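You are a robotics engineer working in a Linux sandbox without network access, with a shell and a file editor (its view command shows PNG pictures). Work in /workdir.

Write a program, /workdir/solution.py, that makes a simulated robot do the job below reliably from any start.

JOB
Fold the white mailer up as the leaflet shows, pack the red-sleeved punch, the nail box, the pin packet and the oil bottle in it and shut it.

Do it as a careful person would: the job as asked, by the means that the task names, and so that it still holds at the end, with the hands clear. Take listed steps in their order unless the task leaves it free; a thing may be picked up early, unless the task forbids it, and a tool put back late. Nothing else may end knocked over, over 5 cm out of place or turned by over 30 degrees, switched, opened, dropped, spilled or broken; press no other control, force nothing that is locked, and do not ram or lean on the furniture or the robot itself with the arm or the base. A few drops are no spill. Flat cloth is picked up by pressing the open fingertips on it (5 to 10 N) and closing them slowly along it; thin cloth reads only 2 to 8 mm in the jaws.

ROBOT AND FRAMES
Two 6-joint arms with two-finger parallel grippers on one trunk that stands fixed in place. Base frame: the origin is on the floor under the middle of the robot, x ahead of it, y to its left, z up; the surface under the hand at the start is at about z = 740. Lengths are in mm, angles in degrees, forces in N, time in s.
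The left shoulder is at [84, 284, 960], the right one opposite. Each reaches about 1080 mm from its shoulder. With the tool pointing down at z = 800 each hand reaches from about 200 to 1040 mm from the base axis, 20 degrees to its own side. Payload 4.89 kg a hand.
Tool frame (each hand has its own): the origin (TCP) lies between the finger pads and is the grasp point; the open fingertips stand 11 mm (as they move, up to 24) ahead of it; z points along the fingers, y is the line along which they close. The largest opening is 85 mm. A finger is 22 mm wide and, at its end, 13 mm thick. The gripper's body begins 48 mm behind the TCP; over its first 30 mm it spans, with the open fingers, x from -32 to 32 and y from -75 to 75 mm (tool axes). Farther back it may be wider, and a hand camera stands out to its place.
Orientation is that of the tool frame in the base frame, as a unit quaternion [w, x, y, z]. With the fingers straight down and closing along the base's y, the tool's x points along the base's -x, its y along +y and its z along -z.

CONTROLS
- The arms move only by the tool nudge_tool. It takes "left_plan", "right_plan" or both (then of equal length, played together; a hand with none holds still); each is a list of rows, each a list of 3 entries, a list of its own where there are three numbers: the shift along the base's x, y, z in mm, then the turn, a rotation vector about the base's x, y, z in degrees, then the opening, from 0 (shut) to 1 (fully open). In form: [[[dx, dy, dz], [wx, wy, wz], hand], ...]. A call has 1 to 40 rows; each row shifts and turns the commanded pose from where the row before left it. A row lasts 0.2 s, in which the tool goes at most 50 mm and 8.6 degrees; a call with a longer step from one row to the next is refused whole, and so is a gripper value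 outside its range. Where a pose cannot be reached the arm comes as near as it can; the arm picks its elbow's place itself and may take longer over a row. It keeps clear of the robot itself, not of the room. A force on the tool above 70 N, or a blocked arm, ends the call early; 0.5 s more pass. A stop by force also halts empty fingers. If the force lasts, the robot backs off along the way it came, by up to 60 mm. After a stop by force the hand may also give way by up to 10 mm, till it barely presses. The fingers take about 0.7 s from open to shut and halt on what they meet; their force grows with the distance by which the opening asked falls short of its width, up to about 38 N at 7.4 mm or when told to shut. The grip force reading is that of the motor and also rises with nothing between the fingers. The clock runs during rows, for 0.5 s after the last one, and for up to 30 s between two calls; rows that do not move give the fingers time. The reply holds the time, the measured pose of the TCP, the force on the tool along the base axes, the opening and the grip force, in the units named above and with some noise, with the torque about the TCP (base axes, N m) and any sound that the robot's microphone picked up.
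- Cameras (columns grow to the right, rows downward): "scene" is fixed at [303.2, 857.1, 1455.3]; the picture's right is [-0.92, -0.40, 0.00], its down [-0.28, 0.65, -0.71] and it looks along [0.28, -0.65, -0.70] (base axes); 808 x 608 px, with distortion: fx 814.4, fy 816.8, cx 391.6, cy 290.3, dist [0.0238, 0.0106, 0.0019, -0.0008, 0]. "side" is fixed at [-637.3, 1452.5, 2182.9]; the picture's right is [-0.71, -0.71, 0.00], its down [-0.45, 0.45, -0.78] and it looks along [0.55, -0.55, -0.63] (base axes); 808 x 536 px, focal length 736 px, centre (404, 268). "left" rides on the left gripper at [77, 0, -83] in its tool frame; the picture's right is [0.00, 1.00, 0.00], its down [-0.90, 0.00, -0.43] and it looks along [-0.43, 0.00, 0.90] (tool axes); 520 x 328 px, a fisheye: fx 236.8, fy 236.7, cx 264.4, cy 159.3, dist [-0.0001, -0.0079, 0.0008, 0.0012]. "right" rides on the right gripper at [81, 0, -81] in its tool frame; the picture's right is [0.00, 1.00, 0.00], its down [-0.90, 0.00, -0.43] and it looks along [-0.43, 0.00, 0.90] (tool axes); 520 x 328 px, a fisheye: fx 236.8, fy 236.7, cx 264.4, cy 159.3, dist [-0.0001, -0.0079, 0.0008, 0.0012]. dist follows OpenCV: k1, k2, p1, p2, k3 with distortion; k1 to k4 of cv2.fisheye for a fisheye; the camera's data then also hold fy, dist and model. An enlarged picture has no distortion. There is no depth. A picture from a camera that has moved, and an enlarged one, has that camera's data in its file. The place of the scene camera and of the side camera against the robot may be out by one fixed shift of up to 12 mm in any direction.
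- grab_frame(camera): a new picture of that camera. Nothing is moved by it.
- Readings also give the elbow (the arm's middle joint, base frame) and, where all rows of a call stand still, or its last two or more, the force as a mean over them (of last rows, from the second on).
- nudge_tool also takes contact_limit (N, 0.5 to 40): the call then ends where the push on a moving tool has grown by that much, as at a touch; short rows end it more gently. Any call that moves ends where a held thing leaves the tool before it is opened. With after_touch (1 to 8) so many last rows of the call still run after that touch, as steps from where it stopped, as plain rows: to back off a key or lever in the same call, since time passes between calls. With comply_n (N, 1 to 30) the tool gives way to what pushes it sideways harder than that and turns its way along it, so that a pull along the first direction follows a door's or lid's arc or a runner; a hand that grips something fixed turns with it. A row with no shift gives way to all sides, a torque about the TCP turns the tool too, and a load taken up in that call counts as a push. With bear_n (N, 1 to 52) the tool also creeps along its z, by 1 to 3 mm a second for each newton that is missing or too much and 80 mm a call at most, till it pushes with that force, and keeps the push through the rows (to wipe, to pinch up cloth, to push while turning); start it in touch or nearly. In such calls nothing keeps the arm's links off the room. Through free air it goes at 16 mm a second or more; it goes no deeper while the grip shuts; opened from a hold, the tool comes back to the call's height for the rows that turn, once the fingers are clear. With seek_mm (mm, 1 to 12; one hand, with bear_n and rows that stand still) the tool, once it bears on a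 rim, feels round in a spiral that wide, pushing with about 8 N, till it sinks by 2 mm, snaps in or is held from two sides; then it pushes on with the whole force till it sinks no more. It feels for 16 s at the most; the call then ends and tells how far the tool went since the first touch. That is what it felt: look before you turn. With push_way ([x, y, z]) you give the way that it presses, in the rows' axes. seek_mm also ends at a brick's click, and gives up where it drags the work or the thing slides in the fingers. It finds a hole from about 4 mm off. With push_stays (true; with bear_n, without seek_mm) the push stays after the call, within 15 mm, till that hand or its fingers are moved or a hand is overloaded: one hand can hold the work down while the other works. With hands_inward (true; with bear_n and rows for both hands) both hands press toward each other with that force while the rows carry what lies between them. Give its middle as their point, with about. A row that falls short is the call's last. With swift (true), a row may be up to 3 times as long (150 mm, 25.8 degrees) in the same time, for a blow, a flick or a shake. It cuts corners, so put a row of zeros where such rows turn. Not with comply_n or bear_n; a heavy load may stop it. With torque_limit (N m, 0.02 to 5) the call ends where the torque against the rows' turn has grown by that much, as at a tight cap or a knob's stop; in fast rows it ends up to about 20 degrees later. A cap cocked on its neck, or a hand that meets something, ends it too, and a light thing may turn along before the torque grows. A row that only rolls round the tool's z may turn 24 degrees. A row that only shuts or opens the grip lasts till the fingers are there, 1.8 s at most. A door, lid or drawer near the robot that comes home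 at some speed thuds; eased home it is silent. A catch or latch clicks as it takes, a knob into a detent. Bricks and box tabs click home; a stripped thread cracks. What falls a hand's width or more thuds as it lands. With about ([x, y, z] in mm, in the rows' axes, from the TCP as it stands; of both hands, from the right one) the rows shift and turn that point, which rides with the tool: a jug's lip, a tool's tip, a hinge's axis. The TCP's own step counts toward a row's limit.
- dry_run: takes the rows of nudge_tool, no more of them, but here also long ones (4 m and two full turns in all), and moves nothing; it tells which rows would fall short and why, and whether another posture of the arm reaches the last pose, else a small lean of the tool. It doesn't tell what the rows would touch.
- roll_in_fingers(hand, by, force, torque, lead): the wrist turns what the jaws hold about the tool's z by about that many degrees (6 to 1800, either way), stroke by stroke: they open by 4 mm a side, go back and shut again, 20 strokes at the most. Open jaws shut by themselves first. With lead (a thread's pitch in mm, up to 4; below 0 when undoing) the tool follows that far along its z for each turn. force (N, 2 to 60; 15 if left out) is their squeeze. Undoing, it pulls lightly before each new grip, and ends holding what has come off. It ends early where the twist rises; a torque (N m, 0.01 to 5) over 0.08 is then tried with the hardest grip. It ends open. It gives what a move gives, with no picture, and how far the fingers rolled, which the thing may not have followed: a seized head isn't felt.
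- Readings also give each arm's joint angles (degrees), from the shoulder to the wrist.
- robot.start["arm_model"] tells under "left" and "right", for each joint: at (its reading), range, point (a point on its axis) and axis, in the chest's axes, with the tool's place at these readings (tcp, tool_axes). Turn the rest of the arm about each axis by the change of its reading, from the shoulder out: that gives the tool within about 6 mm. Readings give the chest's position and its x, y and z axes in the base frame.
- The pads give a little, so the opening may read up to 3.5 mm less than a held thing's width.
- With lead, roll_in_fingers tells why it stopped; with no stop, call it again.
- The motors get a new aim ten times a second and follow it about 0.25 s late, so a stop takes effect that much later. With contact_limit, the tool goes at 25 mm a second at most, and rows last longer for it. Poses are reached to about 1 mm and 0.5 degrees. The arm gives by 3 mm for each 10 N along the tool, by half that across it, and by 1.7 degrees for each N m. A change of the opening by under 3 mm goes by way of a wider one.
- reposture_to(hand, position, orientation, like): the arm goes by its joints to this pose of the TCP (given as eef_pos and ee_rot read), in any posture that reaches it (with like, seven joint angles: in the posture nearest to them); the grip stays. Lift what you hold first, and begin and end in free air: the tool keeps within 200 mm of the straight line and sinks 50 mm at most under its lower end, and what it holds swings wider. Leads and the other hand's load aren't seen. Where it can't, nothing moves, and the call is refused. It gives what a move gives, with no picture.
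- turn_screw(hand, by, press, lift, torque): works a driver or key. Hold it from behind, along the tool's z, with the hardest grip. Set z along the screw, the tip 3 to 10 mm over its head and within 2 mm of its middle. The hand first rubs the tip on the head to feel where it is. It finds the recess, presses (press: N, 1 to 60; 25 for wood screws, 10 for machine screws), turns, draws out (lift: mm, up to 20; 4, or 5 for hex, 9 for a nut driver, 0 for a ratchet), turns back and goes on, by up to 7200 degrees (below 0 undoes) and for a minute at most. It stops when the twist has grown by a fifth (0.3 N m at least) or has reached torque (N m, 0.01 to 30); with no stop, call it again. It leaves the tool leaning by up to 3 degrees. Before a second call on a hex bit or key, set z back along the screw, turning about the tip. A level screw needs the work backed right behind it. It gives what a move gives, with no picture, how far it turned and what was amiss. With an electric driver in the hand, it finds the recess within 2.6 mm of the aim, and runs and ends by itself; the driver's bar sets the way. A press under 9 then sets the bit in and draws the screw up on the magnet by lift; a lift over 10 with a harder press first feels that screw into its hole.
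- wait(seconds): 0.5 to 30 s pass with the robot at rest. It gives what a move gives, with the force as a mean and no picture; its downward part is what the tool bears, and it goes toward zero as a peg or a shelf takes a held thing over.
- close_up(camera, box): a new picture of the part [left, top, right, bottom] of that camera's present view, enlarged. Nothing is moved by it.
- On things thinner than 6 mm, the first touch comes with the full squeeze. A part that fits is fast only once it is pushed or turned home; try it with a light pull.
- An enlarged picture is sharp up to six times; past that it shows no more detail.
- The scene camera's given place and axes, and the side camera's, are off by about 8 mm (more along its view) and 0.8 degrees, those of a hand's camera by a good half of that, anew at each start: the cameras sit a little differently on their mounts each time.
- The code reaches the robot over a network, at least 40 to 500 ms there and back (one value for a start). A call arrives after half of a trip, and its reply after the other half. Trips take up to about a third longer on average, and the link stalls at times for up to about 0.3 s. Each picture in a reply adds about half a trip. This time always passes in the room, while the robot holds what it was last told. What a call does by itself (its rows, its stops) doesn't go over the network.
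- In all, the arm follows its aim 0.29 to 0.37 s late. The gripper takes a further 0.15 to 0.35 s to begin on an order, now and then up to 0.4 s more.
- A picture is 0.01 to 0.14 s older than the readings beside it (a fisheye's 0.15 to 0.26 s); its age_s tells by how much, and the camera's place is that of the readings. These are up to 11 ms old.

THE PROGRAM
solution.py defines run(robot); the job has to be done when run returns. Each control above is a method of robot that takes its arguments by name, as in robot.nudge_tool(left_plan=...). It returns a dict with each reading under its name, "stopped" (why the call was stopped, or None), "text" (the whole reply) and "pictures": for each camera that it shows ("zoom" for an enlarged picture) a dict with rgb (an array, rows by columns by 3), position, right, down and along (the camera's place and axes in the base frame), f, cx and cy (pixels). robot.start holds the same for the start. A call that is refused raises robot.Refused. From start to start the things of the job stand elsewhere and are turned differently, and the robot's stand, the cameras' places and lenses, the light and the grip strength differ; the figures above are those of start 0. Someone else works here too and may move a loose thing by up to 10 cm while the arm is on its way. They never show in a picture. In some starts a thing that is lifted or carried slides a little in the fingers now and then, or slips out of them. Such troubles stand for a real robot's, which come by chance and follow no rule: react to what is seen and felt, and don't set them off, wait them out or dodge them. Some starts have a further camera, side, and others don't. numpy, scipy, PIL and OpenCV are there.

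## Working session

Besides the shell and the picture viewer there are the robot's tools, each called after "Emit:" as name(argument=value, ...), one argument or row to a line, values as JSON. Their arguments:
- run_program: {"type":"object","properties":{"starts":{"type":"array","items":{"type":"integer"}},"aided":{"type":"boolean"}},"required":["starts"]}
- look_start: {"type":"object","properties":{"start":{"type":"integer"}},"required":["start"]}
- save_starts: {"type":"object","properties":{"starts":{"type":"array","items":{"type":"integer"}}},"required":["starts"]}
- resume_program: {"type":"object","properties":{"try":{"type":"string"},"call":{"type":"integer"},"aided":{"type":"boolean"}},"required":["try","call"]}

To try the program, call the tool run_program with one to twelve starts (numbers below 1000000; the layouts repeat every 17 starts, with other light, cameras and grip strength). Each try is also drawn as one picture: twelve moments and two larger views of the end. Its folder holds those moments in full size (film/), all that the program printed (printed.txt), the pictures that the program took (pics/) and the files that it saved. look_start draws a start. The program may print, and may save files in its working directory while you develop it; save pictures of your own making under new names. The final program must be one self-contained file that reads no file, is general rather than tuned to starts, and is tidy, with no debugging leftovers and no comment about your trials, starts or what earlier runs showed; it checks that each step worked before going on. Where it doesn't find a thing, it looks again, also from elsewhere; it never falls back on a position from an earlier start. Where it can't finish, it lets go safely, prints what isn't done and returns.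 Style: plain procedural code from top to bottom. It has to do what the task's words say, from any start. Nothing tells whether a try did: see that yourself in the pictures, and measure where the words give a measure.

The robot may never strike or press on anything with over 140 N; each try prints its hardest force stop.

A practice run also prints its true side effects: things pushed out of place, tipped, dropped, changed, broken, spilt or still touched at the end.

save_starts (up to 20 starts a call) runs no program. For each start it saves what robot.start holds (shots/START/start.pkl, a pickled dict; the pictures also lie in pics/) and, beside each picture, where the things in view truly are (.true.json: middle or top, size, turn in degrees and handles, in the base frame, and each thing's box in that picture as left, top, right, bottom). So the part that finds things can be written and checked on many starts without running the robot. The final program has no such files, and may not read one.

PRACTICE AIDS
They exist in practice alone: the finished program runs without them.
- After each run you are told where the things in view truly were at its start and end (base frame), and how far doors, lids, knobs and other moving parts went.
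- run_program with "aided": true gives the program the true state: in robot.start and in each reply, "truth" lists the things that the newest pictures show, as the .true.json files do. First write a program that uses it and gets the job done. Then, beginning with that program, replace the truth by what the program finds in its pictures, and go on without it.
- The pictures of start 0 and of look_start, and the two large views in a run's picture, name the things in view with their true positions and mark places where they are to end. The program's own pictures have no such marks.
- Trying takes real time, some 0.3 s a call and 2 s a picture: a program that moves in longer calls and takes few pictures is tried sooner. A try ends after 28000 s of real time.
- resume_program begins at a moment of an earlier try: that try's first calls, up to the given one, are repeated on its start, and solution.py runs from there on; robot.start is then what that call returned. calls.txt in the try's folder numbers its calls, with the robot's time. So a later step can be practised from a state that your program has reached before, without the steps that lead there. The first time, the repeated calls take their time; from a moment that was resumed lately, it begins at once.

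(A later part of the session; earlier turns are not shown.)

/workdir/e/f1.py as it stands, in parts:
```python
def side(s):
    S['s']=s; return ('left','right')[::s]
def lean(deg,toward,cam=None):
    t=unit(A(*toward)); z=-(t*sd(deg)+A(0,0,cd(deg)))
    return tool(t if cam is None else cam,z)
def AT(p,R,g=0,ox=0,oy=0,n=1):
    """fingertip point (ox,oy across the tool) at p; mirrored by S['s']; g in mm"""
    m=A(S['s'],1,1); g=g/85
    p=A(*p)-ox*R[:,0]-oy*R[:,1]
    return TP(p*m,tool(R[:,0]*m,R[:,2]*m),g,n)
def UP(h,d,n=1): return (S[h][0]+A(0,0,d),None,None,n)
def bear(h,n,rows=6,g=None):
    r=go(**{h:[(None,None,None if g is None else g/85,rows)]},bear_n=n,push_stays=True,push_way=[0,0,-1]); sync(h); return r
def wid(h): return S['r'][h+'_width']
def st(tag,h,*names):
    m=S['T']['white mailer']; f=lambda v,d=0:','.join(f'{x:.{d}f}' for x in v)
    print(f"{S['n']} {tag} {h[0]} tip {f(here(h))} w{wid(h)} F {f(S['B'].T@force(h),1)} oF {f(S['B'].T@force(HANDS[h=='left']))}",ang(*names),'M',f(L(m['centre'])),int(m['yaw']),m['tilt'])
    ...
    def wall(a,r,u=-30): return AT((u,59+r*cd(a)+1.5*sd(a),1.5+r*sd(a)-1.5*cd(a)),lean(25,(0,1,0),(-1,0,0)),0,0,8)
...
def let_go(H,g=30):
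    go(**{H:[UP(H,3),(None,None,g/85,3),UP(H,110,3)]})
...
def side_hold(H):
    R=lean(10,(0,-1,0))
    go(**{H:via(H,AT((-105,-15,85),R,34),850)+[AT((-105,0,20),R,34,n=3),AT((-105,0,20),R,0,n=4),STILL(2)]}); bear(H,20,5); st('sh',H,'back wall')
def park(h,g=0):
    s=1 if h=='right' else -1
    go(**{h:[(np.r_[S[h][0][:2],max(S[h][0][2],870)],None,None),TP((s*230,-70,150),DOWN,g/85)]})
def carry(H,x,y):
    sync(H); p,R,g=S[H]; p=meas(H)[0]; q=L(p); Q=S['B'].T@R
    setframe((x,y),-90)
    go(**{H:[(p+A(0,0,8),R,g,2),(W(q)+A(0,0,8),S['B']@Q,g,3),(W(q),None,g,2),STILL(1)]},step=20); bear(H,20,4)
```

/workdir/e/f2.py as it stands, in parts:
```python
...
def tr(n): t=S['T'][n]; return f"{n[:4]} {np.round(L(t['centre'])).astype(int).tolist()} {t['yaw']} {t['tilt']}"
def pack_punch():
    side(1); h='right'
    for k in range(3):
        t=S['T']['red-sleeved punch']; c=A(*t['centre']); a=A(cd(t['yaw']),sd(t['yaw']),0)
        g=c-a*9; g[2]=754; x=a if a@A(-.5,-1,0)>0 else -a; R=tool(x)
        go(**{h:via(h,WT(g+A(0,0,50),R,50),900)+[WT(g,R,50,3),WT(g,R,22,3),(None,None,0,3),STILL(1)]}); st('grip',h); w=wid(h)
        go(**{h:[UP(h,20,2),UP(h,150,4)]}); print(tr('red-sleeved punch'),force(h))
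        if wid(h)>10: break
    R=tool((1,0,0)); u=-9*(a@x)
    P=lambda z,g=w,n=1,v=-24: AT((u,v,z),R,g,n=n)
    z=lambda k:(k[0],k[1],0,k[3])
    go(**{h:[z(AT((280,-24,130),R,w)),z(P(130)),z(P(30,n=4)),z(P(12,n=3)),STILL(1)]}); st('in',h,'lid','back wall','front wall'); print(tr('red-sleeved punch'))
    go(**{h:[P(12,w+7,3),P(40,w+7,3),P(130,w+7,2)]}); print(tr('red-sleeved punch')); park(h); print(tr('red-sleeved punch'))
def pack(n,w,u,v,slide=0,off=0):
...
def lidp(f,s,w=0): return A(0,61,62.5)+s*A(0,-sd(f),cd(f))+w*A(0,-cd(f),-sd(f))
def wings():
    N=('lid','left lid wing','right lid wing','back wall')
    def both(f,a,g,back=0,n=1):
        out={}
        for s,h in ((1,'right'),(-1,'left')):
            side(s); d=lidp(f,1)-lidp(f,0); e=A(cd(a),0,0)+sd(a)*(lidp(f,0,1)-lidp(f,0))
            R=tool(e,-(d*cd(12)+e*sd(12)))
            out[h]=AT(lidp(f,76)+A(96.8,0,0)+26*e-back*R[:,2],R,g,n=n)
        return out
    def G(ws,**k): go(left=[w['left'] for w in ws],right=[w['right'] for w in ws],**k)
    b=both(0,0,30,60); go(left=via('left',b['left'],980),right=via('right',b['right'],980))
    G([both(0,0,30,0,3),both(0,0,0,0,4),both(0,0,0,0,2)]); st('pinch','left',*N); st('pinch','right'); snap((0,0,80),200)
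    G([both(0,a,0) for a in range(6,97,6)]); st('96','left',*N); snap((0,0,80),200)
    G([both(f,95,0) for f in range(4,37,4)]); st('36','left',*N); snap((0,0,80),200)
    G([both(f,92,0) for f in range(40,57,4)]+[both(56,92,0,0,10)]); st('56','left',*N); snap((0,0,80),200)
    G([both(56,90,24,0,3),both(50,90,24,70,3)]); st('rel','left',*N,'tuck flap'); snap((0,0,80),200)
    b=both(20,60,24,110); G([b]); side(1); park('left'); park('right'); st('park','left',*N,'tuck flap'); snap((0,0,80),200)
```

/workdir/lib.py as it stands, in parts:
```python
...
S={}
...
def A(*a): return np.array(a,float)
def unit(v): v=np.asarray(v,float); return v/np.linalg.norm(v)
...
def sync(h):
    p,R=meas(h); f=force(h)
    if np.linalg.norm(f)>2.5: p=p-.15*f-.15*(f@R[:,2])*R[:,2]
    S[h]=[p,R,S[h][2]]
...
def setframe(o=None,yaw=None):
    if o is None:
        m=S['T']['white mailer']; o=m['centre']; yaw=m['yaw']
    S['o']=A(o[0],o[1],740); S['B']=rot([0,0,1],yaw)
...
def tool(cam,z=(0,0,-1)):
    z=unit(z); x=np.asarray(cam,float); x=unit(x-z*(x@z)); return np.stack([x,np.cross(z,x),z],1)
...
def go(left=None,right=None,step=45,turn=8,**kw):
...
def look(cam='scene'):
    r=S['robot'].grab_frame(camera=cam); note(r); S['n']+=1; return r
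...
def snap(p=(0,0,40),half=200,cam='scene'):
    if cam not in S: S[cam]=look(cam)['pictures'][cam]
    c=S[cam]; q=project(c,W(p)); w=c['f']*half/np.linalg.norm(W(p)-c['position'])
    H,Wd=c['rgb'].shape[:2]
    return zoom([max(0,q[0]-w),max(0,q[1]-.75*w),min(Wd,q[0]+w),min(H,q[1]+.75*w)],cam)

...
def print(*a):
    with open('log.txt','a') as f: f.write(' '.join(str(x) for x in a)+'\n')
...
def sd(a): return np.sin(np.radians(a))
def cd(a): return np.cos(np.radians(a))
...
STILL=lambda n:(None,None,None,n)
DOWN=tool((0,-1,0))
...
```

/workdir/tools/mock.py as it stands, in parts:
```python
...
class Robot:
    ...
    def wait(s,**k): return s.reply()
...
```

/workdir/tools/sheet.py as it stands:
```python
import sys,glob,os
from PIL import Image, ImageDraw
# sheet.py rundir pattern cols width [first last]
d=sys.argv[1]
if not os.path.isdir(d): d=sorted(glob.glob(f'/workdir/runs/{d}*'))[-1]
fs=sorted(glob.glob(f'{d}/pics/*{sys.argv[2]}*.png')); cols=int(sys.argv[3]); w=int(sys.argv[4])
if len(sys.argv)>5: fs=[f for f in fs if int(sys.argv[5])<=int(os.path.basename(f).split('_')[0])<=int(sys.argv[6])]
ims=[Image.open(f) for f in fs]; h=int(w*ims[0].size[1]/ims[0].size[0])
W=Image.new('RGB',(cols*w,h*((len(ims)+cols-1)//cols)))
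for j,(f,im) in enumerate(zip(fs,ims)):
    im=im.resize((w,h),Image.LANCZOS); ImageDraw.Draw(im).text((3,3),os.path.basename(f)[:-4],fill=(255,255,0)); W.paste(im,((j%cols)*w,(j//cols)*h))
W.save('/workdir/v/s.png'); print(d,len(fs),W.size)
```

View /workdir/v/s.png

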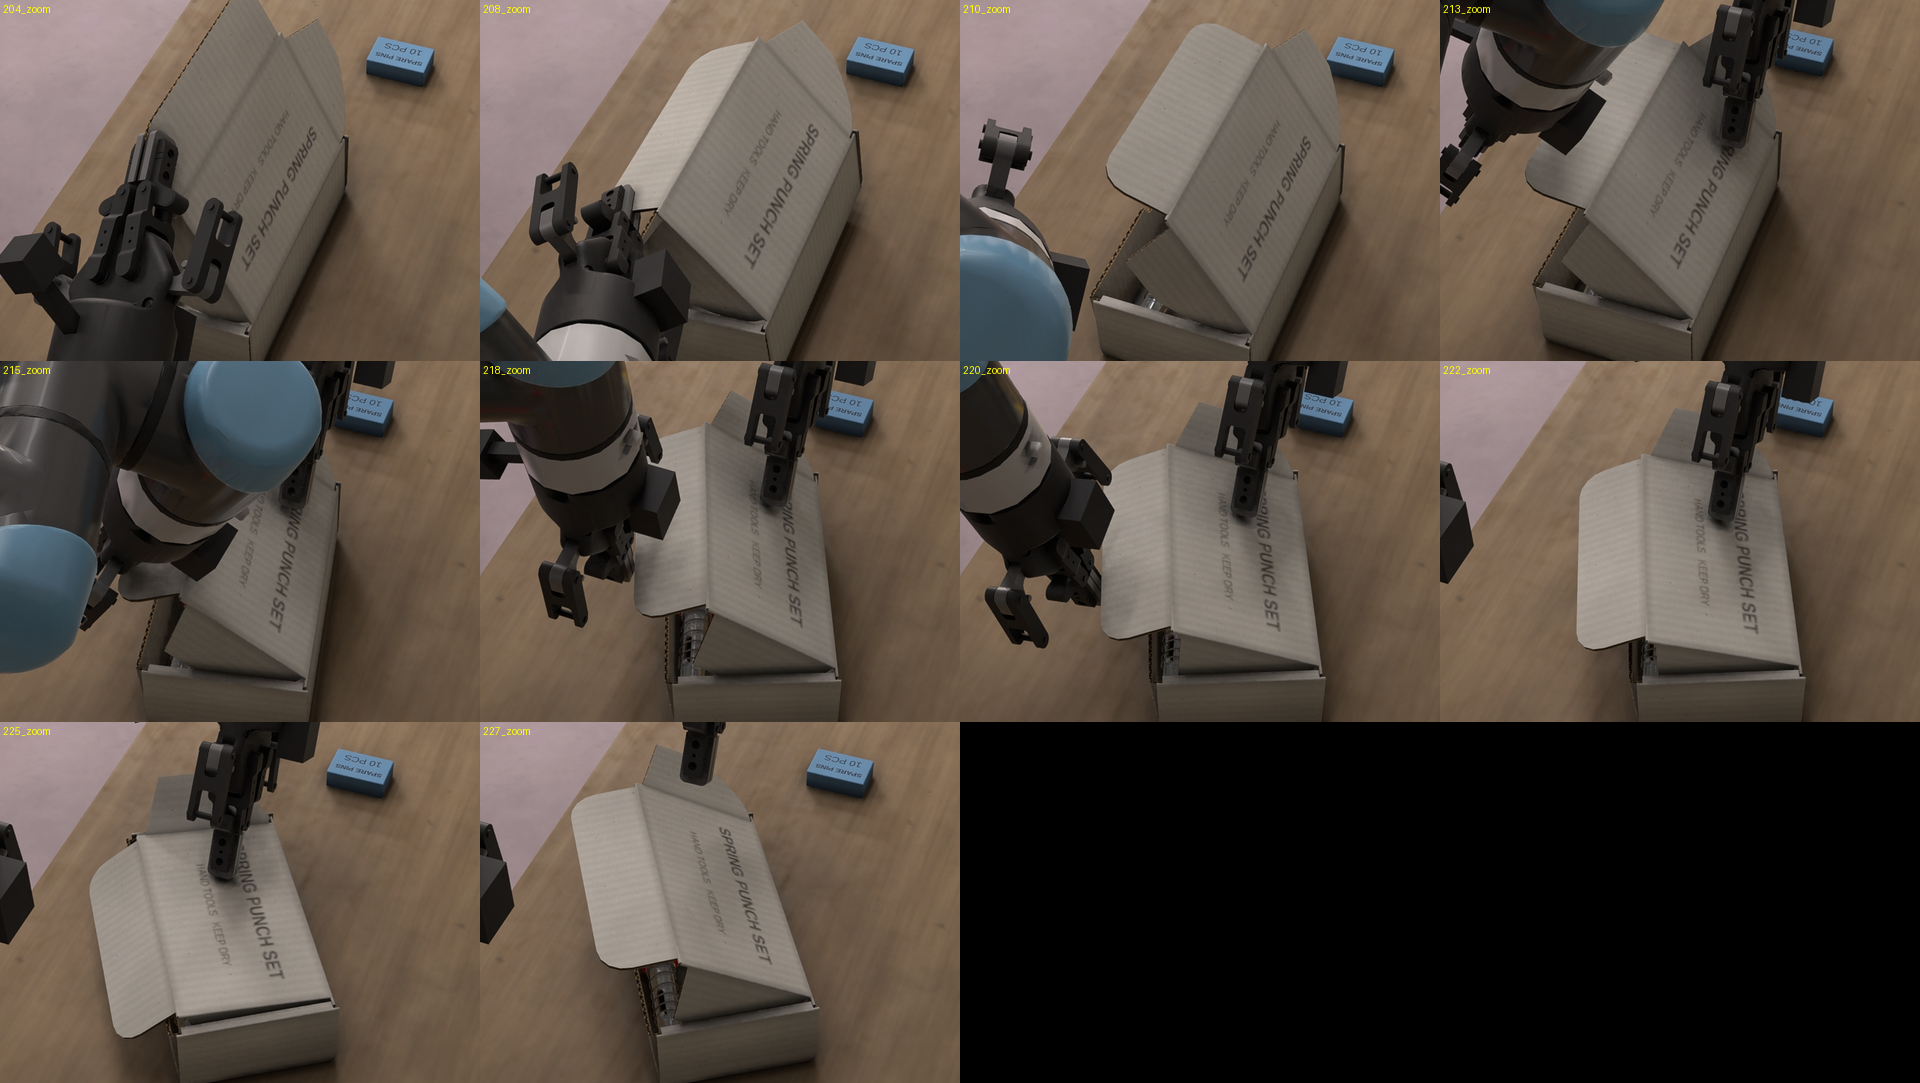

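```bash
cd /workdir
python3 - <<'E'
s=open('e/f2.py').read()
s=s.replace("z(P(30,n=4)),z(P(12,n=3)),STILL(1)]}); st('in',h,'lid','back wall','front wall')","z(P(34,n=4)),z(P(18,n=3)),STILL(1)]}); st('in',h,'lid','back wall','front wall')")
s=s.replace("g=c-a*9; g[2]=754","g=c-a*9; g[2]=755.5")
s=s.replace("R=tool((1,0,0)); u=-9*(a@x)","R=tool((1,0,0)); u=-9*(a@x); uu=u*2")
s=s.replace("""    go(**{h:[P(12,w+7,3),P(40,w+7,3),P(130,w+7,2)]}); print(tr('red-sleeved punch')); park(h); print(tr('red-sleeved punch'))""",
"""    go(**{h:[P(18,w+7,3),P(18,w+7,2),P(44,w+7,3),P(60,w+7,1)]}); print(tr('red-sleeved punch'))
    Q=lambda v,z,t,n=1: AT((u,v,z),lean(t,(0,-1,0),(1,0,0)),0,n=n)
    go(**{h:[Q(-15,60,12,3),Q(22,55,25,2),Q(22,18,25,3),Q(-4,17,12,8),STILL(2)]}); st('push',h); print(tr('red-sleeved punch'))
    go(**{h:[Q(5,18,15,2),Q(0,130,15,2)]}); park(h); print(tr('red-sleeved punch'))""")
open('e/f2.py','w').write(s)
E
cat > e/f3.py <<'E'
GA=22
def td(th): return A(0,-sd(th),cd(th))
def tuckp(f,t,r,n=0,u=0): return lidp(f,115)+r*td(f+t)+n*td(f+t+90)+A(u,0,0)
def fence(H):
    R=lean(12,(0,1,0),(0,-1,0)); F=lambda v,z,n=1,u=10: AT((u,v,z),R,85,11,n=n)
    go(**{H:[AT((-260,-20,170),DOWN,85),F(130,170,u=-200),F(90,150),F(80,48,3),F(62.5,48,4),STILL(1)]}); st('fence',H)
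def crease_tuck(f=32):
    H,P=side(S['s']); N=('lid','tuck flap','back wall','front wall')
    def T(f,t,g,out=0,n=1):
        R=tool(td(f+t),A(-cd(GA),0,0)+sd(GA)*td(f+t))
        return AT(tuckp(f,t,46,0,74)-out*R[:,2],R,g,n=n)
    go(**{P:[AT((230,20,230),lean(50,(1,.7,0),(0,-1,0)),40),T(f,0,40,60),T(f,0,40,n=3),T(f,0,0,n=4),STILL(2)]}); st('pinch',P,*N)
    go(**{P:[T(f+t/10,t,0) for t in range(5,71,5)]+[STILL(1)]}); st('70',P,*N)
    for t in (85,97): go(**{P:[T(f+t/10,t,0,n=4),STILL(1)]}); st(str(t),P,*N)
    snap((0,0,100),180)
    go(**{P:[T(f+3,50,0,n=8),T(f+3,50,24,n=3),T(f+3,50,24,60,2),AT((200,-50,220),lean(50,(1,.7,0),(0,-1,0)),46)]}); st('rel',P,*N); snap((0,0,100),180)
def finish():
    H,P=side(S['s']); N=('lid','tuck flap','back wall','front wall'); u=20
    def E(p,t=20,g=46,k=1,n=1):
        R=lean(t,(0,-1,0),(1,0,0)); return AT(p,R,g,0,k*g/2*np.sign(-R[1,1]),n)
    T=lambda f,t,n=1,up=0: E(tuckp(f,t,38,-1.5,u)+A(0,0,up),n=n)
    go(**{P:[E((150,-70,215)),T(33,45,up=40),T(33,45,3)]+[T(33+(t-45)*.22,t) for t in range(50,81,5)]+[STILL(1)]}); st('80',P,*N); snap((0,0,100),180)
    go(**{P:[T(33+(t-45)*.22,t) for t in range(85,116,5)]+[STILL(1)]}); st('115',P,*N); snap((0,0,100),180)
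    go(**{P:[E((u,-47,82),n=6),STILL(1)]}); st('z82',P,*N)
    go(**{P:[E((u,-49,70),n=5),STILL(1)]}); st('z70',P,*N); snap((0,0,100),180)
    sync(H)
    go(**{P:[E((u,-6,85),0,72,-1,n=6),STILL(1)],H:[(S[H][0]+S['B']@A(0,25,10),None,None,3),(S[H][0]+S['B']@A(-100*S['s'],40,100),None,None,3)]}); st('open',P,*N)
    go(**{P:[E((u,-6,66),0,72,-1,n=8),STILL(1)]}); st('66',P,*N); bear(P,5,6); st('press',P,*N); snap((0,0,100),180)
    go(**{P:[UP(P,15,5),UP(P,100,2)]}); st('off',P,*N); snap((0,0,100),180)
E
cat > e/r1.py <<'E'
def main():
    setframe(); look(); side(1)
    side_hold('left'); carry('left',620,30); let_go('left',34); park('left'); setframe()
    pack_punch(); setframe(); pack('nail box',42,-41,21); pack('pin packet',36,16,26,-24); setframe(); pack('oil bottle',32,46,21,0,9); park('left'); snap((0,0,40),150)
    setframe(); wings(); setframe(); side(1)
    fence('left'); crease_tuck(); finish(); S['robot'].wait(seconds=10); look(); st('end','left','lid','tuck flap','back wall','front wall')
E
sed -i "s/; st('pinch','right'); snap((0,0,80),200)//; s/st('96','left',\*N); snap((0,0,80),200)/st('96','left',*N)/; s/st('36','left',\*N); snap((0,0,80),200)/st('36','left',*N)/; s/st('56','left',\*N); snap((0,0,80),200)/st('56','left',*N)/; s/st('rel','left',\*N,'tuck flap'); snap((0,0,80),200)/st('rel','left',*N,'tuck flap')/" e/f2.py
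./mk e/f1.py e/f2.py e/f3.py e/r1.py; python3 tools/mock.py 'park("left");park("right");fence(side(SG)[0]);crease_tuck();finish()' 620,30,1 620,44,-1 700,44,1  570,0,1
```

```text
== 620,30,1 16 calls
   9 near -16 w1-lnk finish:380 row 17
   10 near 9 cam-fin finish:381 row 6
   11 near 1 cam-lnk finish:382 row 5
   12 near -8 cam-lnk finish:383 row 4
   13 near -9 cam-lnk finish:385 row 1
== 620,44,-1 16 calls
   9 near -7 lnk-w1 finish:380 row 17
   10 near 9 fin-cam finish:381 row 6
   11 near 1 lnk-cam finish:382 row 5
   12 near -8 lnk-cam finish:383 row 4
   13 near -9 lnk-cam finish:385 row 1
== 700,44,1 16 calls
   9 near -20 w1-lnk finish:380 row 17
   10 near 9 cam-fin finish:381 row 6
   11 near 1 cam-lnk finish:382 row 5
   12 near -8 cam-lnk finish:383 row 4
   13 near -9 cam-lnk finish:385 row 0
== 570,0,1 16 calls
   9 near -10 w1-lnk finish:380 row 17
   10 near 9 cam-fin finish:381 row 6
   11 near 1 cam-lnk finish:382 row 5
   12 near -8 cam-lnk finish:383 row 4
   13 near -9 cam-lnk finish:385 row 1
```

```bash
cd /workdir && python3 - <<'E'
s=open('e/f3.py').read()
a=s.index('def fence'); b=s.index('def crease_tuck')
s=s[:a]+'''def fence(H):
    z=unit((sd(20),-sd(14),-1)); y=unit(np.cross(z,(0,1,0))); R=tool(np.cross(y,z),z); F=lambda v,z,n=1,u=15: AT((u,v,z),R,76,-11,n=n)
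    go(**{H:[AT((-260,-20,170),tool((-1,0,0)),76),F(130,170,u=-200),F(95,120),F(80,42,3),F(62.5,42,4),STILL(1)]}); st('fence',H)
'''+s[b:]
s=s.replace("E((150,-70,215)),T(33,45,up=40)","E((150,-70,195)),T(33,45,up=25)")
open('e/f3.py','w').write(s)
E
./mk e/f1.py e/f2.py e/f3.py e/r1.py; python3 tools/mock.py 'park("left");park("right");fence(side(SG)[0]);crease_tuck();finish()' 620,30,1 620,44,-1 700,44,1  570,0,1
```

```text
== 620,30,1 16 calls
   3 SHORT 39 fence:364 left row 23 q=[-2, 41, 65, 92, 72, -175]
   13 SHORT 7 finish:385 left row 6 q=[7, 43, 68, 99, 70, -175]
== 620,44,-1 16 calls
   3 SHORT 19 fence:364 right row 23 q=[4, 43, 62, 93, 71, -175]
== 700,44,1 16 calls
   3 SHORT 42 fence:364 left row 23 q=[-3, 54, 41, 81, 72, -175]
   13 SHORT 13 finish:385 left row 6 q=[5, 54, 47, 89, 70, -175]
== 570,0,1 16 calls
   3 SHORT 31 fence:364 left row 23 q=[0, 35, 76, 97, 72, -175]
```

```bash
cd /workdir && python3 - <<'E'
s=open('e/f3.py').read()
a=s.index('def fence'); b=s.index('def crease_tuck')
s=s[:a]+'''def fence(H):
    z=unit((.3,-.72,-1)); y=unit(np.cross(z,(0,-1,0))); R=tool(np.cross(y,z),z); F=lambda v,z,n=1,u=15: AT((u,v,z),R,76,11,n=n)
    go(**{H:[AT((-270,-20,150),DOWN,76),F(110,120,u=-240),F(100,80),F(80,42,3),F(62.5,42,4),STILL(1)]}); st('fence',H)
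'''+s[b:]
s=s.replace("u=20\n","u=35\n")
open('e/f3.py','w').write(s)
E
./mk e/f1.py e/f2.py e/f3.py e/r1.py; python3 tools/mock.py 'park("left");park("right");fence(side(SG)[0]);crease_tuck();finish()' 620,30,1 620,44,-1 700,44,1  570,0,1
```

```text
== 620,30,1 16 calls
== 620,44,-1 16 calls
   3 stretch fence:364 right row 14 q=[19, 78, 12, 60, 66, 7]
   3 SHORT 142 fence:364 right row 12 q=[19, 90, 2, 42, 66, 7]
   3 low bod -9 fence:364 right row 12 q=[19, 90, 2, 42, 66, 7]
   13 stretch finish:385 right row 2 q=[19, 79, 12, 60, 66, 7]
== 700,44,1 16 calls
   3 SHORT 548 fence:364 left row 18 q=[4, 112, 2, -66, 48, 9]
   3 low w3 -179 fence:364 left row 6 q=[-5, 112, 2, -66, 76, -12]
   13 SHORT 548 finish:385 left row 2 q=[5, 112, 2, -66, 51, 8]
   13 low w3 -174 finish:385 left row 6 q=[2, 112, 2, -66, 56, 9]
== 570,0,1 16 calls
```

```bash
cd /workdir && sed -i "s/carry('left',620,30)/carry('left',595,30)/" e/r1.py && ./mk e/f1.py e/f2.py e/f3.py e/r1.py; python3 tools/mock.py 'park("left");park("right");wings();fence(side(SG)[0]);crease_tuck();finish()' 595,30,1 
```

```text
== 595,30,1 25 calls
```

Emit:
resume_program(
  try="038_start13",
  call=110,
  aided=true,
)

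```text
start 13: the program ran to its end; ended at 533 s after 62 calls; force stops 0; side effects: none; picture: runs/045_start13/film.png
truly, at the start (base frame, mm): white mailer middle [678.0, -26.0, 741.0], turned -70.0 degrees; red-sleeved punch middle [560.0, -279.0, 762.0], turned -135.0 degrees; white mailer inside top [682.0, -25.0, 743.0], turned -70.0 degrees; nail box middle [677.0, 343.0, 751.0], turned 31.0 degrees; pin packet middle [753.0, 247.0, 749.0], turned 126.0 degrees; oil bottle middle [860.0, 235.0, 749.0], turned 138.0 degrees; white mailer front wall middle [594.0, -57.0, 741.0], turned to 0.0 degrees (shut 90.0, open 0.0); white mailer right front ear middle [640.0, -179.0, 741.0], turned to -0.0 degrees (shut 90.0, open 0.0); punch rest middle [560.0, -279.0, 745.0], turned -135.0 degrees; white mailer right outer wall middle [726.0, -156.0, 741.0], turned to -0.0 degrees (shut 90.0, open 0.0); white mailer left front ear middle [550.0, 67.0, 741.0], turned to -0.0 degrees (shut 90.0, open 0.0); white mailer right wall top middle [738.0, -188.0, 741.0], turned to 0.0 degrees (shut 90.0, open 0.0); white mailer right inner wall middle [749.0, -220.0, 741.0], turned to 0.0 degrees (shut 90.0, open 0.0); leaflet middle [934.0, 509.0, 873.0], turned -91.0 degrees; white mailer left outer wall middle [630.0, 105.0, 741.0], turned to -0.0 degrees (shut 90.0, open 0.0); white mailer back wall middle [762.0, 5.0, 741.0], turned to -0.0 degrees (shut 90.0, open 0.0)
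truly, at the end (base frame, mm): white mailer middle [616.0, 58.0, 741.0], turned -88.0 degrees; red-sleeved punch middle [585.0, 55.0, 758.0], turned -87.0 degrees; white mailer inside top [620.0, 58.0, 743.0], turned -88.0 degrees; nail box middle [633.0, 118.0, 754.0], turned 1.0 degrees; pin packet middle [637.0, 74.0, 752.0], turned -178.0 degrees; oil bottle middle [634.0, 17.0, 752.0], turned -178.0 degrees; white mailer tuck flap middle [559.0, 56.0, 874.0], turned to -34.7 degrees (shut 90.0, open 0.0); white mailer lid middle [625.0, 58.0, 827.0], turned to 67.1 degrees (shut 90.0, open 0.0); white mailer right lid wing middle [618.0, -40.0, 807.0], turned to 88.3 degrees (shut 90.0, open 0.0); white mailer back wall middle [676.0, 60.0, 772.0], turned to 88.0 degrees (shut 90.0, open 0.0); white mailer left lid wing middle [611.0, 155.0, 807.0], turned to 88.3 degrees (shut 90.0, open 0.0); white mailer right wall top middle [619.0, -48.0, 803.0], turned to 81.9 degrees (shut 90.0, open 0.0); white mailer left wall top middle [612.0, 163.0, 802.0], turned to 93.6 degrees (shut 90.0, open 0.0); white mailer left back ear middle [646.0, 164.0, 772.0], turned to 89.5 degrees (shut 90.0, open 0.0); white mailer right front ear middle [584.0, -49.0, 773.0], turned to 89.5 degrees (shut 90.0, open 0.0); white mailer front wall middle [554.0, 55.0, 772.0], turned to 85.1 degrees (shut 90.0, open 0.0)
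truly, parts that move: white mailer front wall turns from 90 (shut) to 0 (open) degrees: 0 at the start, 0 to 0 on the way, 0 at the end; white mailer right front ear turns from 90 (shut) to 0 (open) degrees: -0 at the start, -0 to -0 on the way, -0 at the end; white mailer right outer wall turns from 90 (shut) to 0 (open) degrees: -0 at the start, -0 to -0 on the way, -0 at the end; white mailer left front ear turns from 90 (shut) to 0 (open) degrees: -0 at the start, -0 to -0 on the way, -0 at the end; white mailer right wall top turns from 90 (shut) to 0 (open) degrees: 0 at the start, 0 to 0 on the way, 0 at the end; white mailer right inner wall turns from 90 (shut) to 0 (open) degrees: 0 at the start, 0 to 0 on the way, 0 at the end; white mailer left outer wall turns from 90 (shut) to 0 (open) degrees: -0 at the start, -0 to -0 on the way, -0 at the end; white mailer back wall turns from 90 (shut) to 0 (open) degrees: -0 at the start, -0 to -0 on the way, -0 at the end
```

```bash
cd /workdir && ./lg "" 230;  python3 tools/sheet.py 045 '*zoom' 4 480
```

```text
045_start13 09:42
3 sh l tip -107,1,19 w9.7 F -0.6,-3.1,18.4 oF -1,0,1 bw=87.8 M -1,0,2 -90 0
8 grip r tip 303,-27,15 w31.5 F -0.1,-0.1,1.2 oF -0,-0,-1  M 0,0,1 -90 0
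red- [310, -33, 173] -135.0 6 [-0.6 -0.2 -2. ]
10 in r tip -10,-23,17 w31.5 F 1.4,0.1,-0.2 oF 0,0,0 l=0.5 bw=87.8 fw=85.6 M 0,2,2 -90 0
red- [1, -22, 25] -90.0 6
red- [1, -23, 18] -90.0 15
12 push r tip -9,-2,19 w0.0 F 0.3,-0.4,0.8 oF 0,-1,0  M -1,0,1 -90 0
red- [1, -31, 18] -90.0 45
red- [1, -31, 18] -90.0 45
15 grip l tip -311,80,4 w42.2 F -0.2,-0.4,0.9 oF -0,1,0  M 0,0,1 -90 0
17 in l tip -41,21,7 w42.2 F 1.0,0.5,-1.6 oF 0,-0,0 l=0.3 bw=87.8 M 0,0,1 -90 0
nail [-40, 21, 17] 0.0 0
nail [-43, 21, 14] 0.0 0 red- [-5, -31, 19] -89.0 45
19 grip l tip -214,155,6 w35.9 F -0.4,0.2,-0.6 oF 1,-1,0  M -7,0,1 -90 0
21 in l tip -7,25,10 w35.9 F 0.2,1.1,1.5 oF -1,-1,1 l=0.3 bw=87.8 M -7,0,1 -90 0
pin  [-7, 26, 16] 180.0 0
pin  [-8, 26, 12] -180.0 0 red- [-5, -31, 19] -89.0 45
23 grip l tip -189,269,5 w32.4 F 0.4,0.6,-0.2 oF 0,0,0  M 0,0,1 -90 0
25 in l tip 47,29,8 w32.4 F 0.5,-0.3,-0.8 oF -0,0,0 l=0.3 bw=87.8 M 0,0,1 -90 0
oil  [46, 20, 15] 180.0 0
oil  [48, 20, 12] 180.0 0 red- [8, -31, 19] -90.0 45
31 pinch l tip -123,59,135 w2.8 F -1.8,0.7,-0.7 oF 2,-0,1 l=2.0 llw=-1.3 rlw=1.1 bw=87.8? M 2,-1,1 -89 0
32 96 l tip -97,34,137 w2.8 F -1.9,-0.4,0.6 oF 3,0,0 l=1.9 llw=95.2 rlw=96.5 bw=87.8? M -0,-1,2 -89 0
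33 36 l tip -95,-7,107 w2.8 F -2.3,1.6,-0.3 oF 3,1,2 l=1.9? llw=94.1 rlw=96.2 bw=87.8? M 0,2,1 -89 0
34 56 l tip -97,-18,81 w2.8 F -2.4,2.3,0.9 oF 4,-1,-1 l=1.9? llw=91.3 rlw=92.8 bw=87.8? M -1,3,1 -89 0
35 rel l tip -98,-77,122 w23.7 F -0.5,0.0,0.1 oF -0,1,-0 l=1.9? llw=87.0 rlw=87.2 bw=87.8? tf=0.9 M -1,3,1 -89 0
38 park l tip -229,-71,148 w0.2 F 0.8,0.7,-0.4 oF 0,-0,1 l=38.9? llw=87.0 rlw=87.2 bw=87.8? tf=0.9? M -1,3,1 -89 0
40 fence l tip 18,69,34 w76.7 F -0.9,0.1,-0.8 oF 1,0,0  M 0,0,1 -89 0
41 pinch r tip 72,-22,199 w0.1 F 0.4,-0.6,-0.8 oF -1,-0,0 l=29.3 tf=1.1 bw=91.3 fw=85.0? M -23,-6,1 -94 0
42 70 r tip 72,-53,137 w0.1 F -0.6,-0.4,-0.4 oF -0,0,-0 l=29.3 tf=1.1 bw=91.3 fw=85.0? M -23,-6,1 -94 0
43 85 r tip 73,-50,124 w0.1 F -0.6,-1.2,1.6 oF 1,0,-0 l=29.6 tf=1.1 bw=91.2 fw=85.0? M -23,-2,1 -92 0
44 97 r tip 73,-44,116 w0.1 F 1.3,-4.5,6.9 oF -0,2,1 l=30.1 tf=1.1 bw=91.2 fw=85.0 M -22,2,1 -89 0
46 rel r tip 201,-46,220 w46.0 F 0.4,0.5,-0.7 oF -0,0,0 l=29.3 tf=1.1? bw=91.2 fw=85.0 M -22,1,1 -89 0
48 80 r tip 35,-21,145 w48.0 F 0.6,4.2,10.4 oF 0,-0,-0 l=31.6 tf=1.0 bw=91.2 fw=85.0 M -22,1,1 -89 0
50 115 r tip 34,-18,122 w46.4 F 4.9,-20.8,25.6 oF 1,19,-6 l=51.1 tf=-4.7 bw=85.1 fw=85.1 M -23,3,4 -89 2
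52 z82 r tip 33,-25,91 w45.9 F -1.3,-5.5,6.4 oF -1,8,-1 l=73.4 tf=-61.1 bw=86.4 fw=85.1 M -23,2,1 -90 0
53 z70 r tip 33,-27,80 w45.9 F -1.7,-4.4,5.0 oF 0,6,-2 l=79.1 tf=-70.3 bw=86.8 fw=85.1 M -23,1,1 -90 0
55 open r tip 35,-38,85 w72.2 F -0.7,-0.6,2.6 oF 0,-0,-0 l=76.8 tf=-34.7 bw=88.0 fw=85.1 M -25,17,1 -88 0
56 66 r tip 35,-41,66 w72.8 F -0.1,-1.6,4.3 oF 0,-1,-0 l=88.9 tf=-39.6 bw=88.0 fw=85.1 M -25,17,1 -88 0
57 press r tip 34,-40,65 w72.8 F -0.7,-0.2,3.0 oF 0,-1,0 l=90.0 tf=-41.0 bw=88.0 fw=85.1 M -25,17,1 -88 0
59 off r tip 37,-42,161 w72.4 F 1.1,0.2,0.5 oF -0,0,0 l=67.1 tf=-34.7 bw=88.0 fw=85.1? M -25,17,1 -88 0
61 end l tip -82,109,132 w76.9 F -0.4,0.4,0.0 oF 1,0,0 l=67.1? tf=-34.7? bw=88.0? fw=85.1? M -25,17,1 -88 0
/workdir/runs/045_start13 9 (1920, 1083)
```

View /workdir/v/s.png

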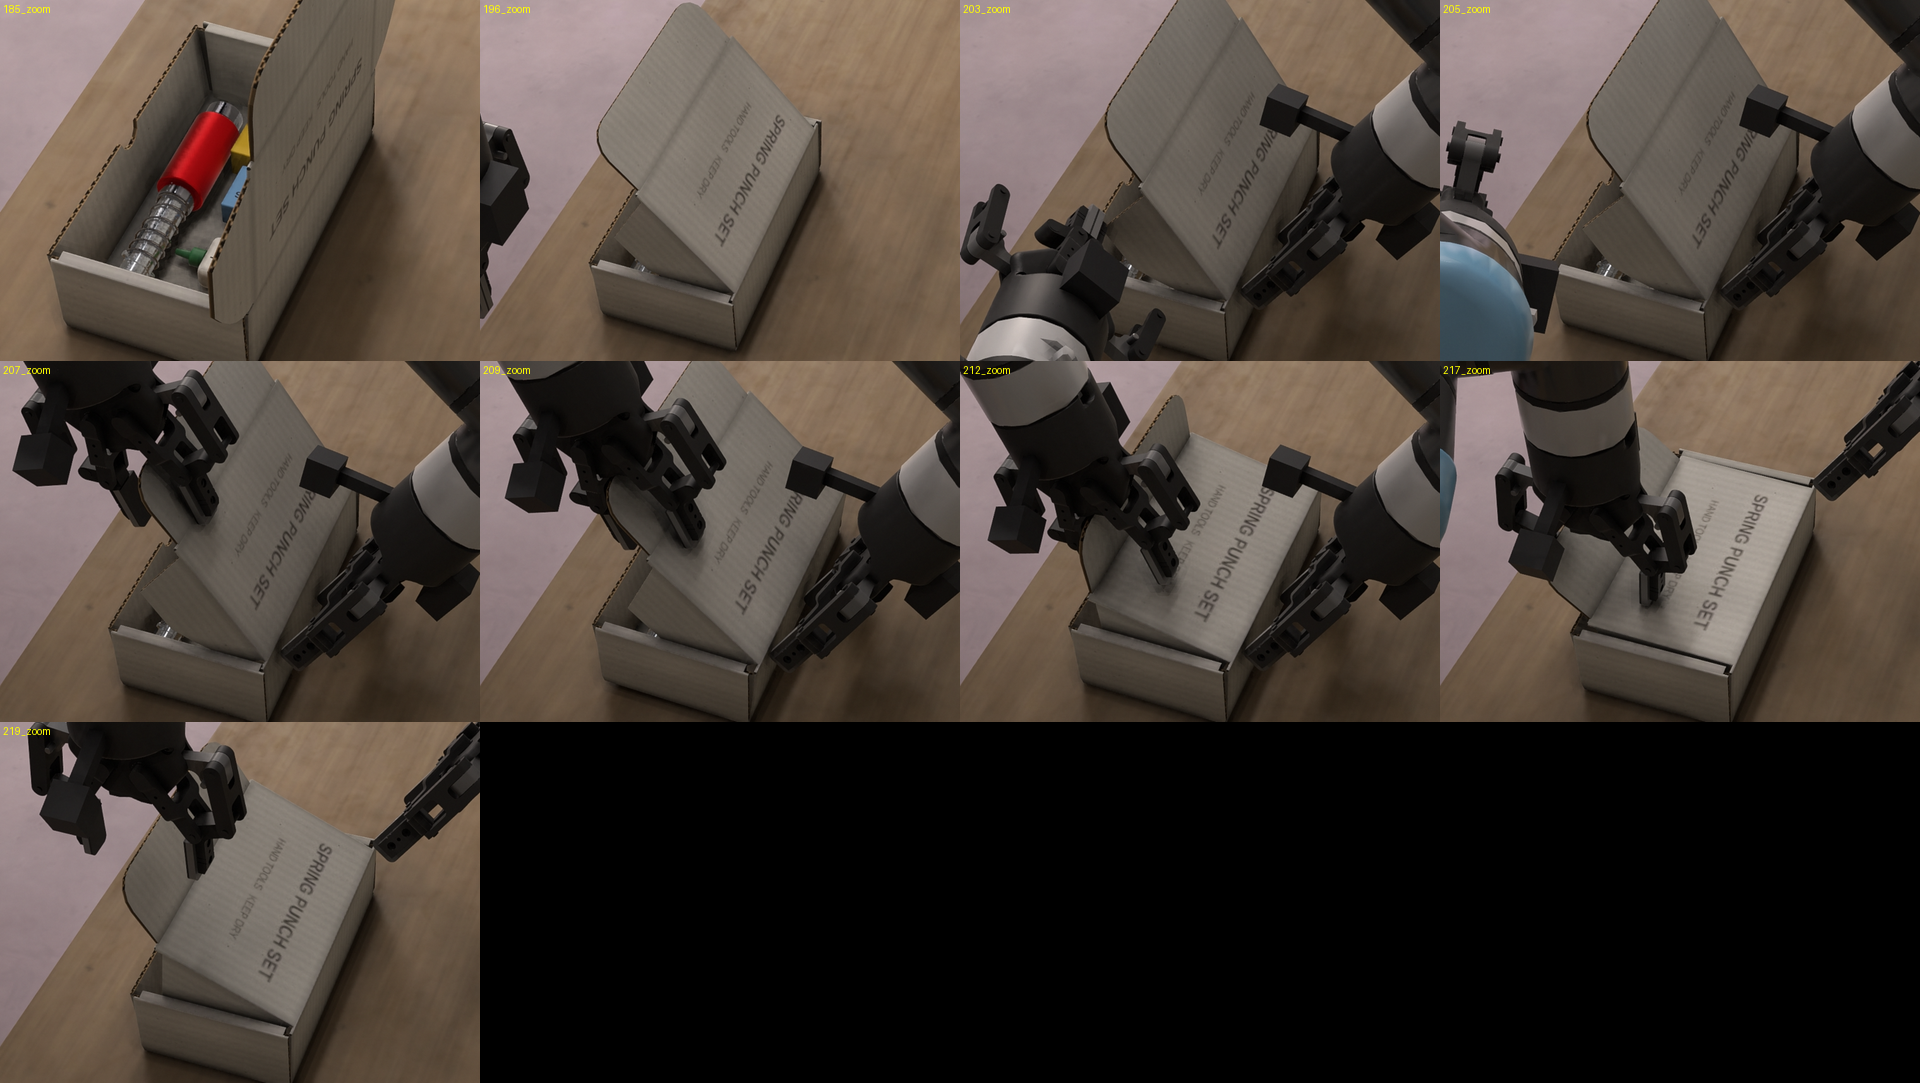

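```bash
cd /workdir && python3 - <<'E'
s=open('e/f3.py').read()
s=s.replace("def crease_tuck(f=32)","def crease_tuck(f=35)").replace("(0,-1,0)),40),T(f,0,40,60),T(f,0,40,n=3),T(f,0,0,n=4),STILL(2)]}); st('pinch',P,*N)","(0,-1,0)),76),T(f,0,76,60),T(f,0,76,n=3),T(f,0,0,n=7),STILL(2)]}); st('pinch',P,*N)\n    if wid(P)<1.5: raise Abort")
open('e/f3.py','w').write(s)
s=open('e/r1.py').read()
s=s.replace("42,-41,21","42,-32,21").replace("36,16,26,-24","36,26,26,-40").replace("32,46,21","32,39,21")
open('e/r1.py','w').write(s)
E
./mk e/f1.py e/f2.py e/f3.py e/r1.py
```

```text
(no output)
```

Emit:
resume_program(
  try="038_start13",
  call=110,
  aided=true,
)

```text
start 13: the program ran to its end; ended at 530 s after 62 calls; force stops 0; side effects: none; picture: runs/046_start13/film.png
truly, at the start (base frame, mm): white mailer middle [678.0, -26.0, 741.0], turned -70.0 degrees; red-sleeved punch middle [560.0, -279.0, 762.0], turned -135.0 degrees; white mailer inside top [682.0, -25.0, 743.0], turned -70.0 degrees; nail box middle [677.0, 343.0, 751.0], turned 31.0 degrees; pin packet middle [753.0, 247.0, 749.0], turned 126.0 degrees; oil bottle middle [860.0, 235.0, 749.0], turned 138.0 degrees; white mailer front wall middle [594.0, -57.0, 741.0], turned to 0.0 degrees (shut 90.0, open 0.0); white mailer right front ear middle [640.0, -179.0, 741.0], turned to -0.0 degrees (shut 90.0, open 0.0); punch rest middle [560.0, -279.0, 745.0], turned -135.0 degrees; white mailer right outer wall middle [726.0, -156.0, 741.0], turned to -0.0 degrees (shut 90.0, open 0.0); white mailer left front ear middle [550.0, 67.0, 741.0], turned to -0.0 degrees (shut 90.0, open 0.0); white mailer right wall top middle [738.0, -188.0, 741.0], turned to 0.0 degrees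 (shut 90.0, open 0.0); white mailer right inner wall middle [749.0, -220.0, 741.0], turned to 0.0 degrees (shut 90.0, open 0.0); leaflet middle [934.0, 509.0, 873.0], turned -91.0 degrees; white mailer left outer wall middle [630.0, 105.0, 741.0], turned to -0.0 degrees (shut 90.0, open 0.0); white mailer back wall middle [762.0, 5.0, 741.0], turned to -0.0 degrees (shut 90.0, open 0.0)
truly, at the end (base frame, mm): white mailer middle [599.0, 31.0, 741.0], turned -88.0 degrees; red-sleeved punch middle [563.0, 29.0, 759.0], turned -88.0 degrees; white mailer inside top [603.0, 31.0, 743.0], turned -88.0 degrees; nail box middle [616.0, 106.0, 754.0], turned 2.0 degrees; pin packet middle [622.0, 48.0, 752.0], turned -179.0 degrees; oil bottle middle [618.0, -7.0, 752.0], turned -178.0 degrees; white mailer lid middle [599.0, 31.0, 804.0], turned to 86.9 degrees (shut 90.0, open 0.0); white mailer left wall top middle [596.0, 136.0, 803.0], turned to 88.6 degrees (shut 90.0, open 0.0); white mailer tuck flap middle [542.0, 29.0, 779.0], turned to 91.8 degrees (shut 90.0, open 0.0); white mailer right wall top middle [602.0, -74.0, 803.0], turned to 81.9 degrees (shut 90.0, open 0.0); white mailer front wall middle [537.0, 29.0, 772.0], turned to 84.9 degrees (shut 90.0, open 0.0); white mailer back wall middle [657.0, 32.0, 772.0], turned to 91.3 degrees (shut 90.0, open 0.0); white mailer left lid wing middle [595.0, 128.0, 782.0], turned to 88.9 degrees (shut 90.0, open 0.0); white mailer right lid wing middle [600.0, -67.0, 782.0], turned to 88.9 degrees (shut 90.0, open 0.0); white mailer left inner wall middle [596.0, 132.0, 773.0], turned to 90.7 degrees (shut 90.0, open 0.0); white mailer left outer wall middle [596.0, 139.0, 772.0], turned to 89.5 degrees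 (shut 90.0, open 0.0)
truly, parts that move: white mailer front wall turns from 90 (shut) to 0 (open) degrees: 0 at the start, 0 to 0 on the way, 0 at the end; white mailer right front ear turns from 90 (shut) to 0 (open) degrees: -0 at the start, -0 to -0 on the way, -0 at the end; white mailer right outer wall turns from 90 (shut) to 0 (open) degrees: -0 at the start, -0 to -0 on the way, -0 at the end; white mailer left front ear turns from 90 (shut) to 0 (open) degrees: -0 at the start, -0 to -0 on the way, -0 at the end; white mailer right wall top turns from 90 (shut) to 0 (open) degrees: 0 at the start, 0 to 0 on the way, 0 at the end; white mailer right inner wall turns from 90 (shut) to 0 (open) degrees: 0 at the start, 0 to 0 on the way, 0 at the end; white mailer left outer wall turns from 90 (shut) to 0 (open) degrees: -0 at the start, -0 to -0 on the way, -0 at the end; white mailer back wall turns from 90 (shut) to 0 (open) degrees: -0 at the start, -0 to -0 on the way, -0 at the end
```

```bash
cd /workdir && ./lg "" 230 | tail -38;  python3 tools/sheet.py 046 '*zoom' 4 480
```

```text
red- [0, -22, 25] -90.0 5
red- [-1, -22, 19] -90.0 12
12 push r tip -9,-1,16 w0.0 F 0.1,-0.1,0.8 oF -0,0,1  M -2,-1,1 -90 0
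red- [-1, -31, 18] -90.0 45
red- [-1, -31, 18] -90.0 45
15 grip l tip -311,81,5 w41.9 F -0.2,-0.2,-0.5 oF -1,1,0  M 0,0,1 -90 0
17 in l tip -32,19,8 w41.9 F 1.0,-0.4,-1.1 oF 1,0,-0 l=0.3 bw=87.8 M 0,0,1 -90 0
nail [-32, 20, 17] 0.0 0
nail [-32, 20, 14] 0.0 0 red- [1, -30, 18] -90.0 45
19 grip l tip -214,155,6 w35.9 F 0.2,0.2,0.0 oF -0,-0,0  M 0,0,1 -90 0
21 in l tip -15,24,9 w35.9 F 1.1,-0.6,1.0 oF -0,-0,0 l=0.3 bw=87.8 M 0,0,1 -90 0
pin  [-14, 25, 15] 180.0 0
pin  [-14, 25, 12] 180.0 0 red- [1, -30, 19] -90.0 45
23 grip l tip -195,270,7 w32.3 F -0.1,-0.2,-0.2 oF 0,0,-0  M 0,0,1 -90 0
25 in l tip 39,27,10 w32.3 F -0.5,-1.0,-1.1 oF 1,-0,-0 l=0.3 bw=87.8 M 0,0,1 -90 0
oil  [39, 19, 15] 180.0 0
oil  [40, 19, 12] 180.0 0 red- [2, -30, 19] -90.0 45
31 pinch l tip -124,58,136 w2.7 F -2.8,-0.1,1.2 oF 2,-1,1 l=2.1 llw=-0.9 rlw=0.9 bw=87.8? M 1,-1,2 -89 0
32 96 l tip -95,33,135 w2.7 F -2.9,1.4,0.2 oF 3,-0,-0 l=2.0 llw=95.1 rlw=97.2 bw=87.8? M 1,-1,2 -89 0
33 36 l tip -96,-8,108 w2.7 F -1.9,1.6,2.4 oF 4,-1,0 l=2.0? llw=93.7 rlw=96.5 bw=87.8? M 0,1,2 -88 0
34 56 l tip -96,-18,83 w2.7 F -5.4,1.2,4.5 oF 5,-1,-1 l=2.0? llw=91.3 rlw=93.3 bw=87.8? M 0,2,2 -89 0
35 rel l tip -96,-77,123 w23.6 F 0.9,-0.1,-0.5 oF 0,0,0 l=2.0? llw=86.3 rlw=86.3 bw=87.8? tf=1.0 M -1,2,1 -89 0
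38 park l tip -228,-74,151 w0.0 F 0.0,0.1,-1.0 oF -0,0,1 l=34.6? llw=86.3 rlw=86.3 bw=87.8? tf=1.0? M -1,2,1 -89 0
40 fence l tip 16,69,34 w77.0 F 0.1,0.3,-0.3 oF 1,-0,-1  M 0,0,1 -89 0
41 pinch r tip 74,-29,195 w3.2 F -1.8,0.3,1.1 oF 1,0,1 l=31.6 tf=1.9 bw=91.3 fw=85.2? M 2,-0,1 -89 0
42 70 r tip 74,-60,130 w3.2 F 0.7,-5.3,-0.2 oF -1,4,-0 l=41.9 tf=67.8 bw=91.2 fw=85.2? M 1,2,1 -88 0
43 85 r tip 73,-53,118 w2.7 F -0.7,-4.6,3.1 oF -0,5,0 l=42.7 tf=84.6 bw=91.3 fw=85.2? M 1,2,1 -88 0
44 97 r tip 75,-49,108 w3.0 F -0.7,-4.9,0.5 oF -1,5,-1 l=44.5 tf=94.7 bw=91.3 fw=85.2 M 1,2,1 -88 0
46 rel r tip 198,-47,218 w45.9 F -0.9,-0.6,-0.1 oF -0,-0,-0 l=35.6 tf=94.7? bw=91.3 fw=85.2 M 2,1,1 -89 0
48 80 r tip 34,-26,138 w46.4 F 0.9,-1.6,1.8 oF 0,0,0 l=42.6 tf=76.5 bw=91.3 fw=85.2 M 2,1,1 -89 0
50 115 r tip 34,-15,112 w46.9 F -0.9,-4.8,5.1 oF 0,2,-0 l=49.2 tf=115.0 bw=91.2 fw=85.2 M 2,1,1 -88 0
52 z82 r tip 33,-24,92 w47.9 F 1.4,-2.4,7.2 oF -0,1,0 l=57.1 tf=110.9 bw=91.3 fw=85.2 M 2,1,1 -88 0
53 z70 r tip 34,-26,81 w48.3 F -2.9,-5.2,7.5 oF -1,2,0 l=66.3 tf=109.9 bw=91.3 fw=85.2 M 2,1,1 -88 0
55 open r tip 34,-39,85 w72.8 F 0.4,2.4,3.3 oF 0,0,0 l=68.6 tf=99.4 bw=91.3 fw=84.9 M 2,2,1 -88 0
56 66 r tip 34,-42,65 w72.8 F -2.0,-0.5,3.6 oF -0,0,-0 l=85.7 tf=92.7 bw=91.3 fw=84.9 M 2,2,1 -88 0
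57 press r tip 34,-42,64 w72.8 F 0.6,-0.3,4.0 oF 0,-1,0 l=86.8 tf=91.9 bw=91.3 fw=84.9 M 2,2,1 -88 0
59 off r tip 34,-44,164 w71.9 F -0.4,-0.1,-0.1 oF 0,-0,0 l=86.9 tf=91.8 bw=91.3 fw=84.9 M 2,2,1 -88 0
61 end l tip -83,108,134 w77.0 F 0.1,-0.4,0.0 oF -0,-0,-0 l=86.9? tf=91.8? bw=91.3? fw=84.9? M 2,2,1 -88 0
/workdir/runs/046_start13 9 (1920, 1083)
```

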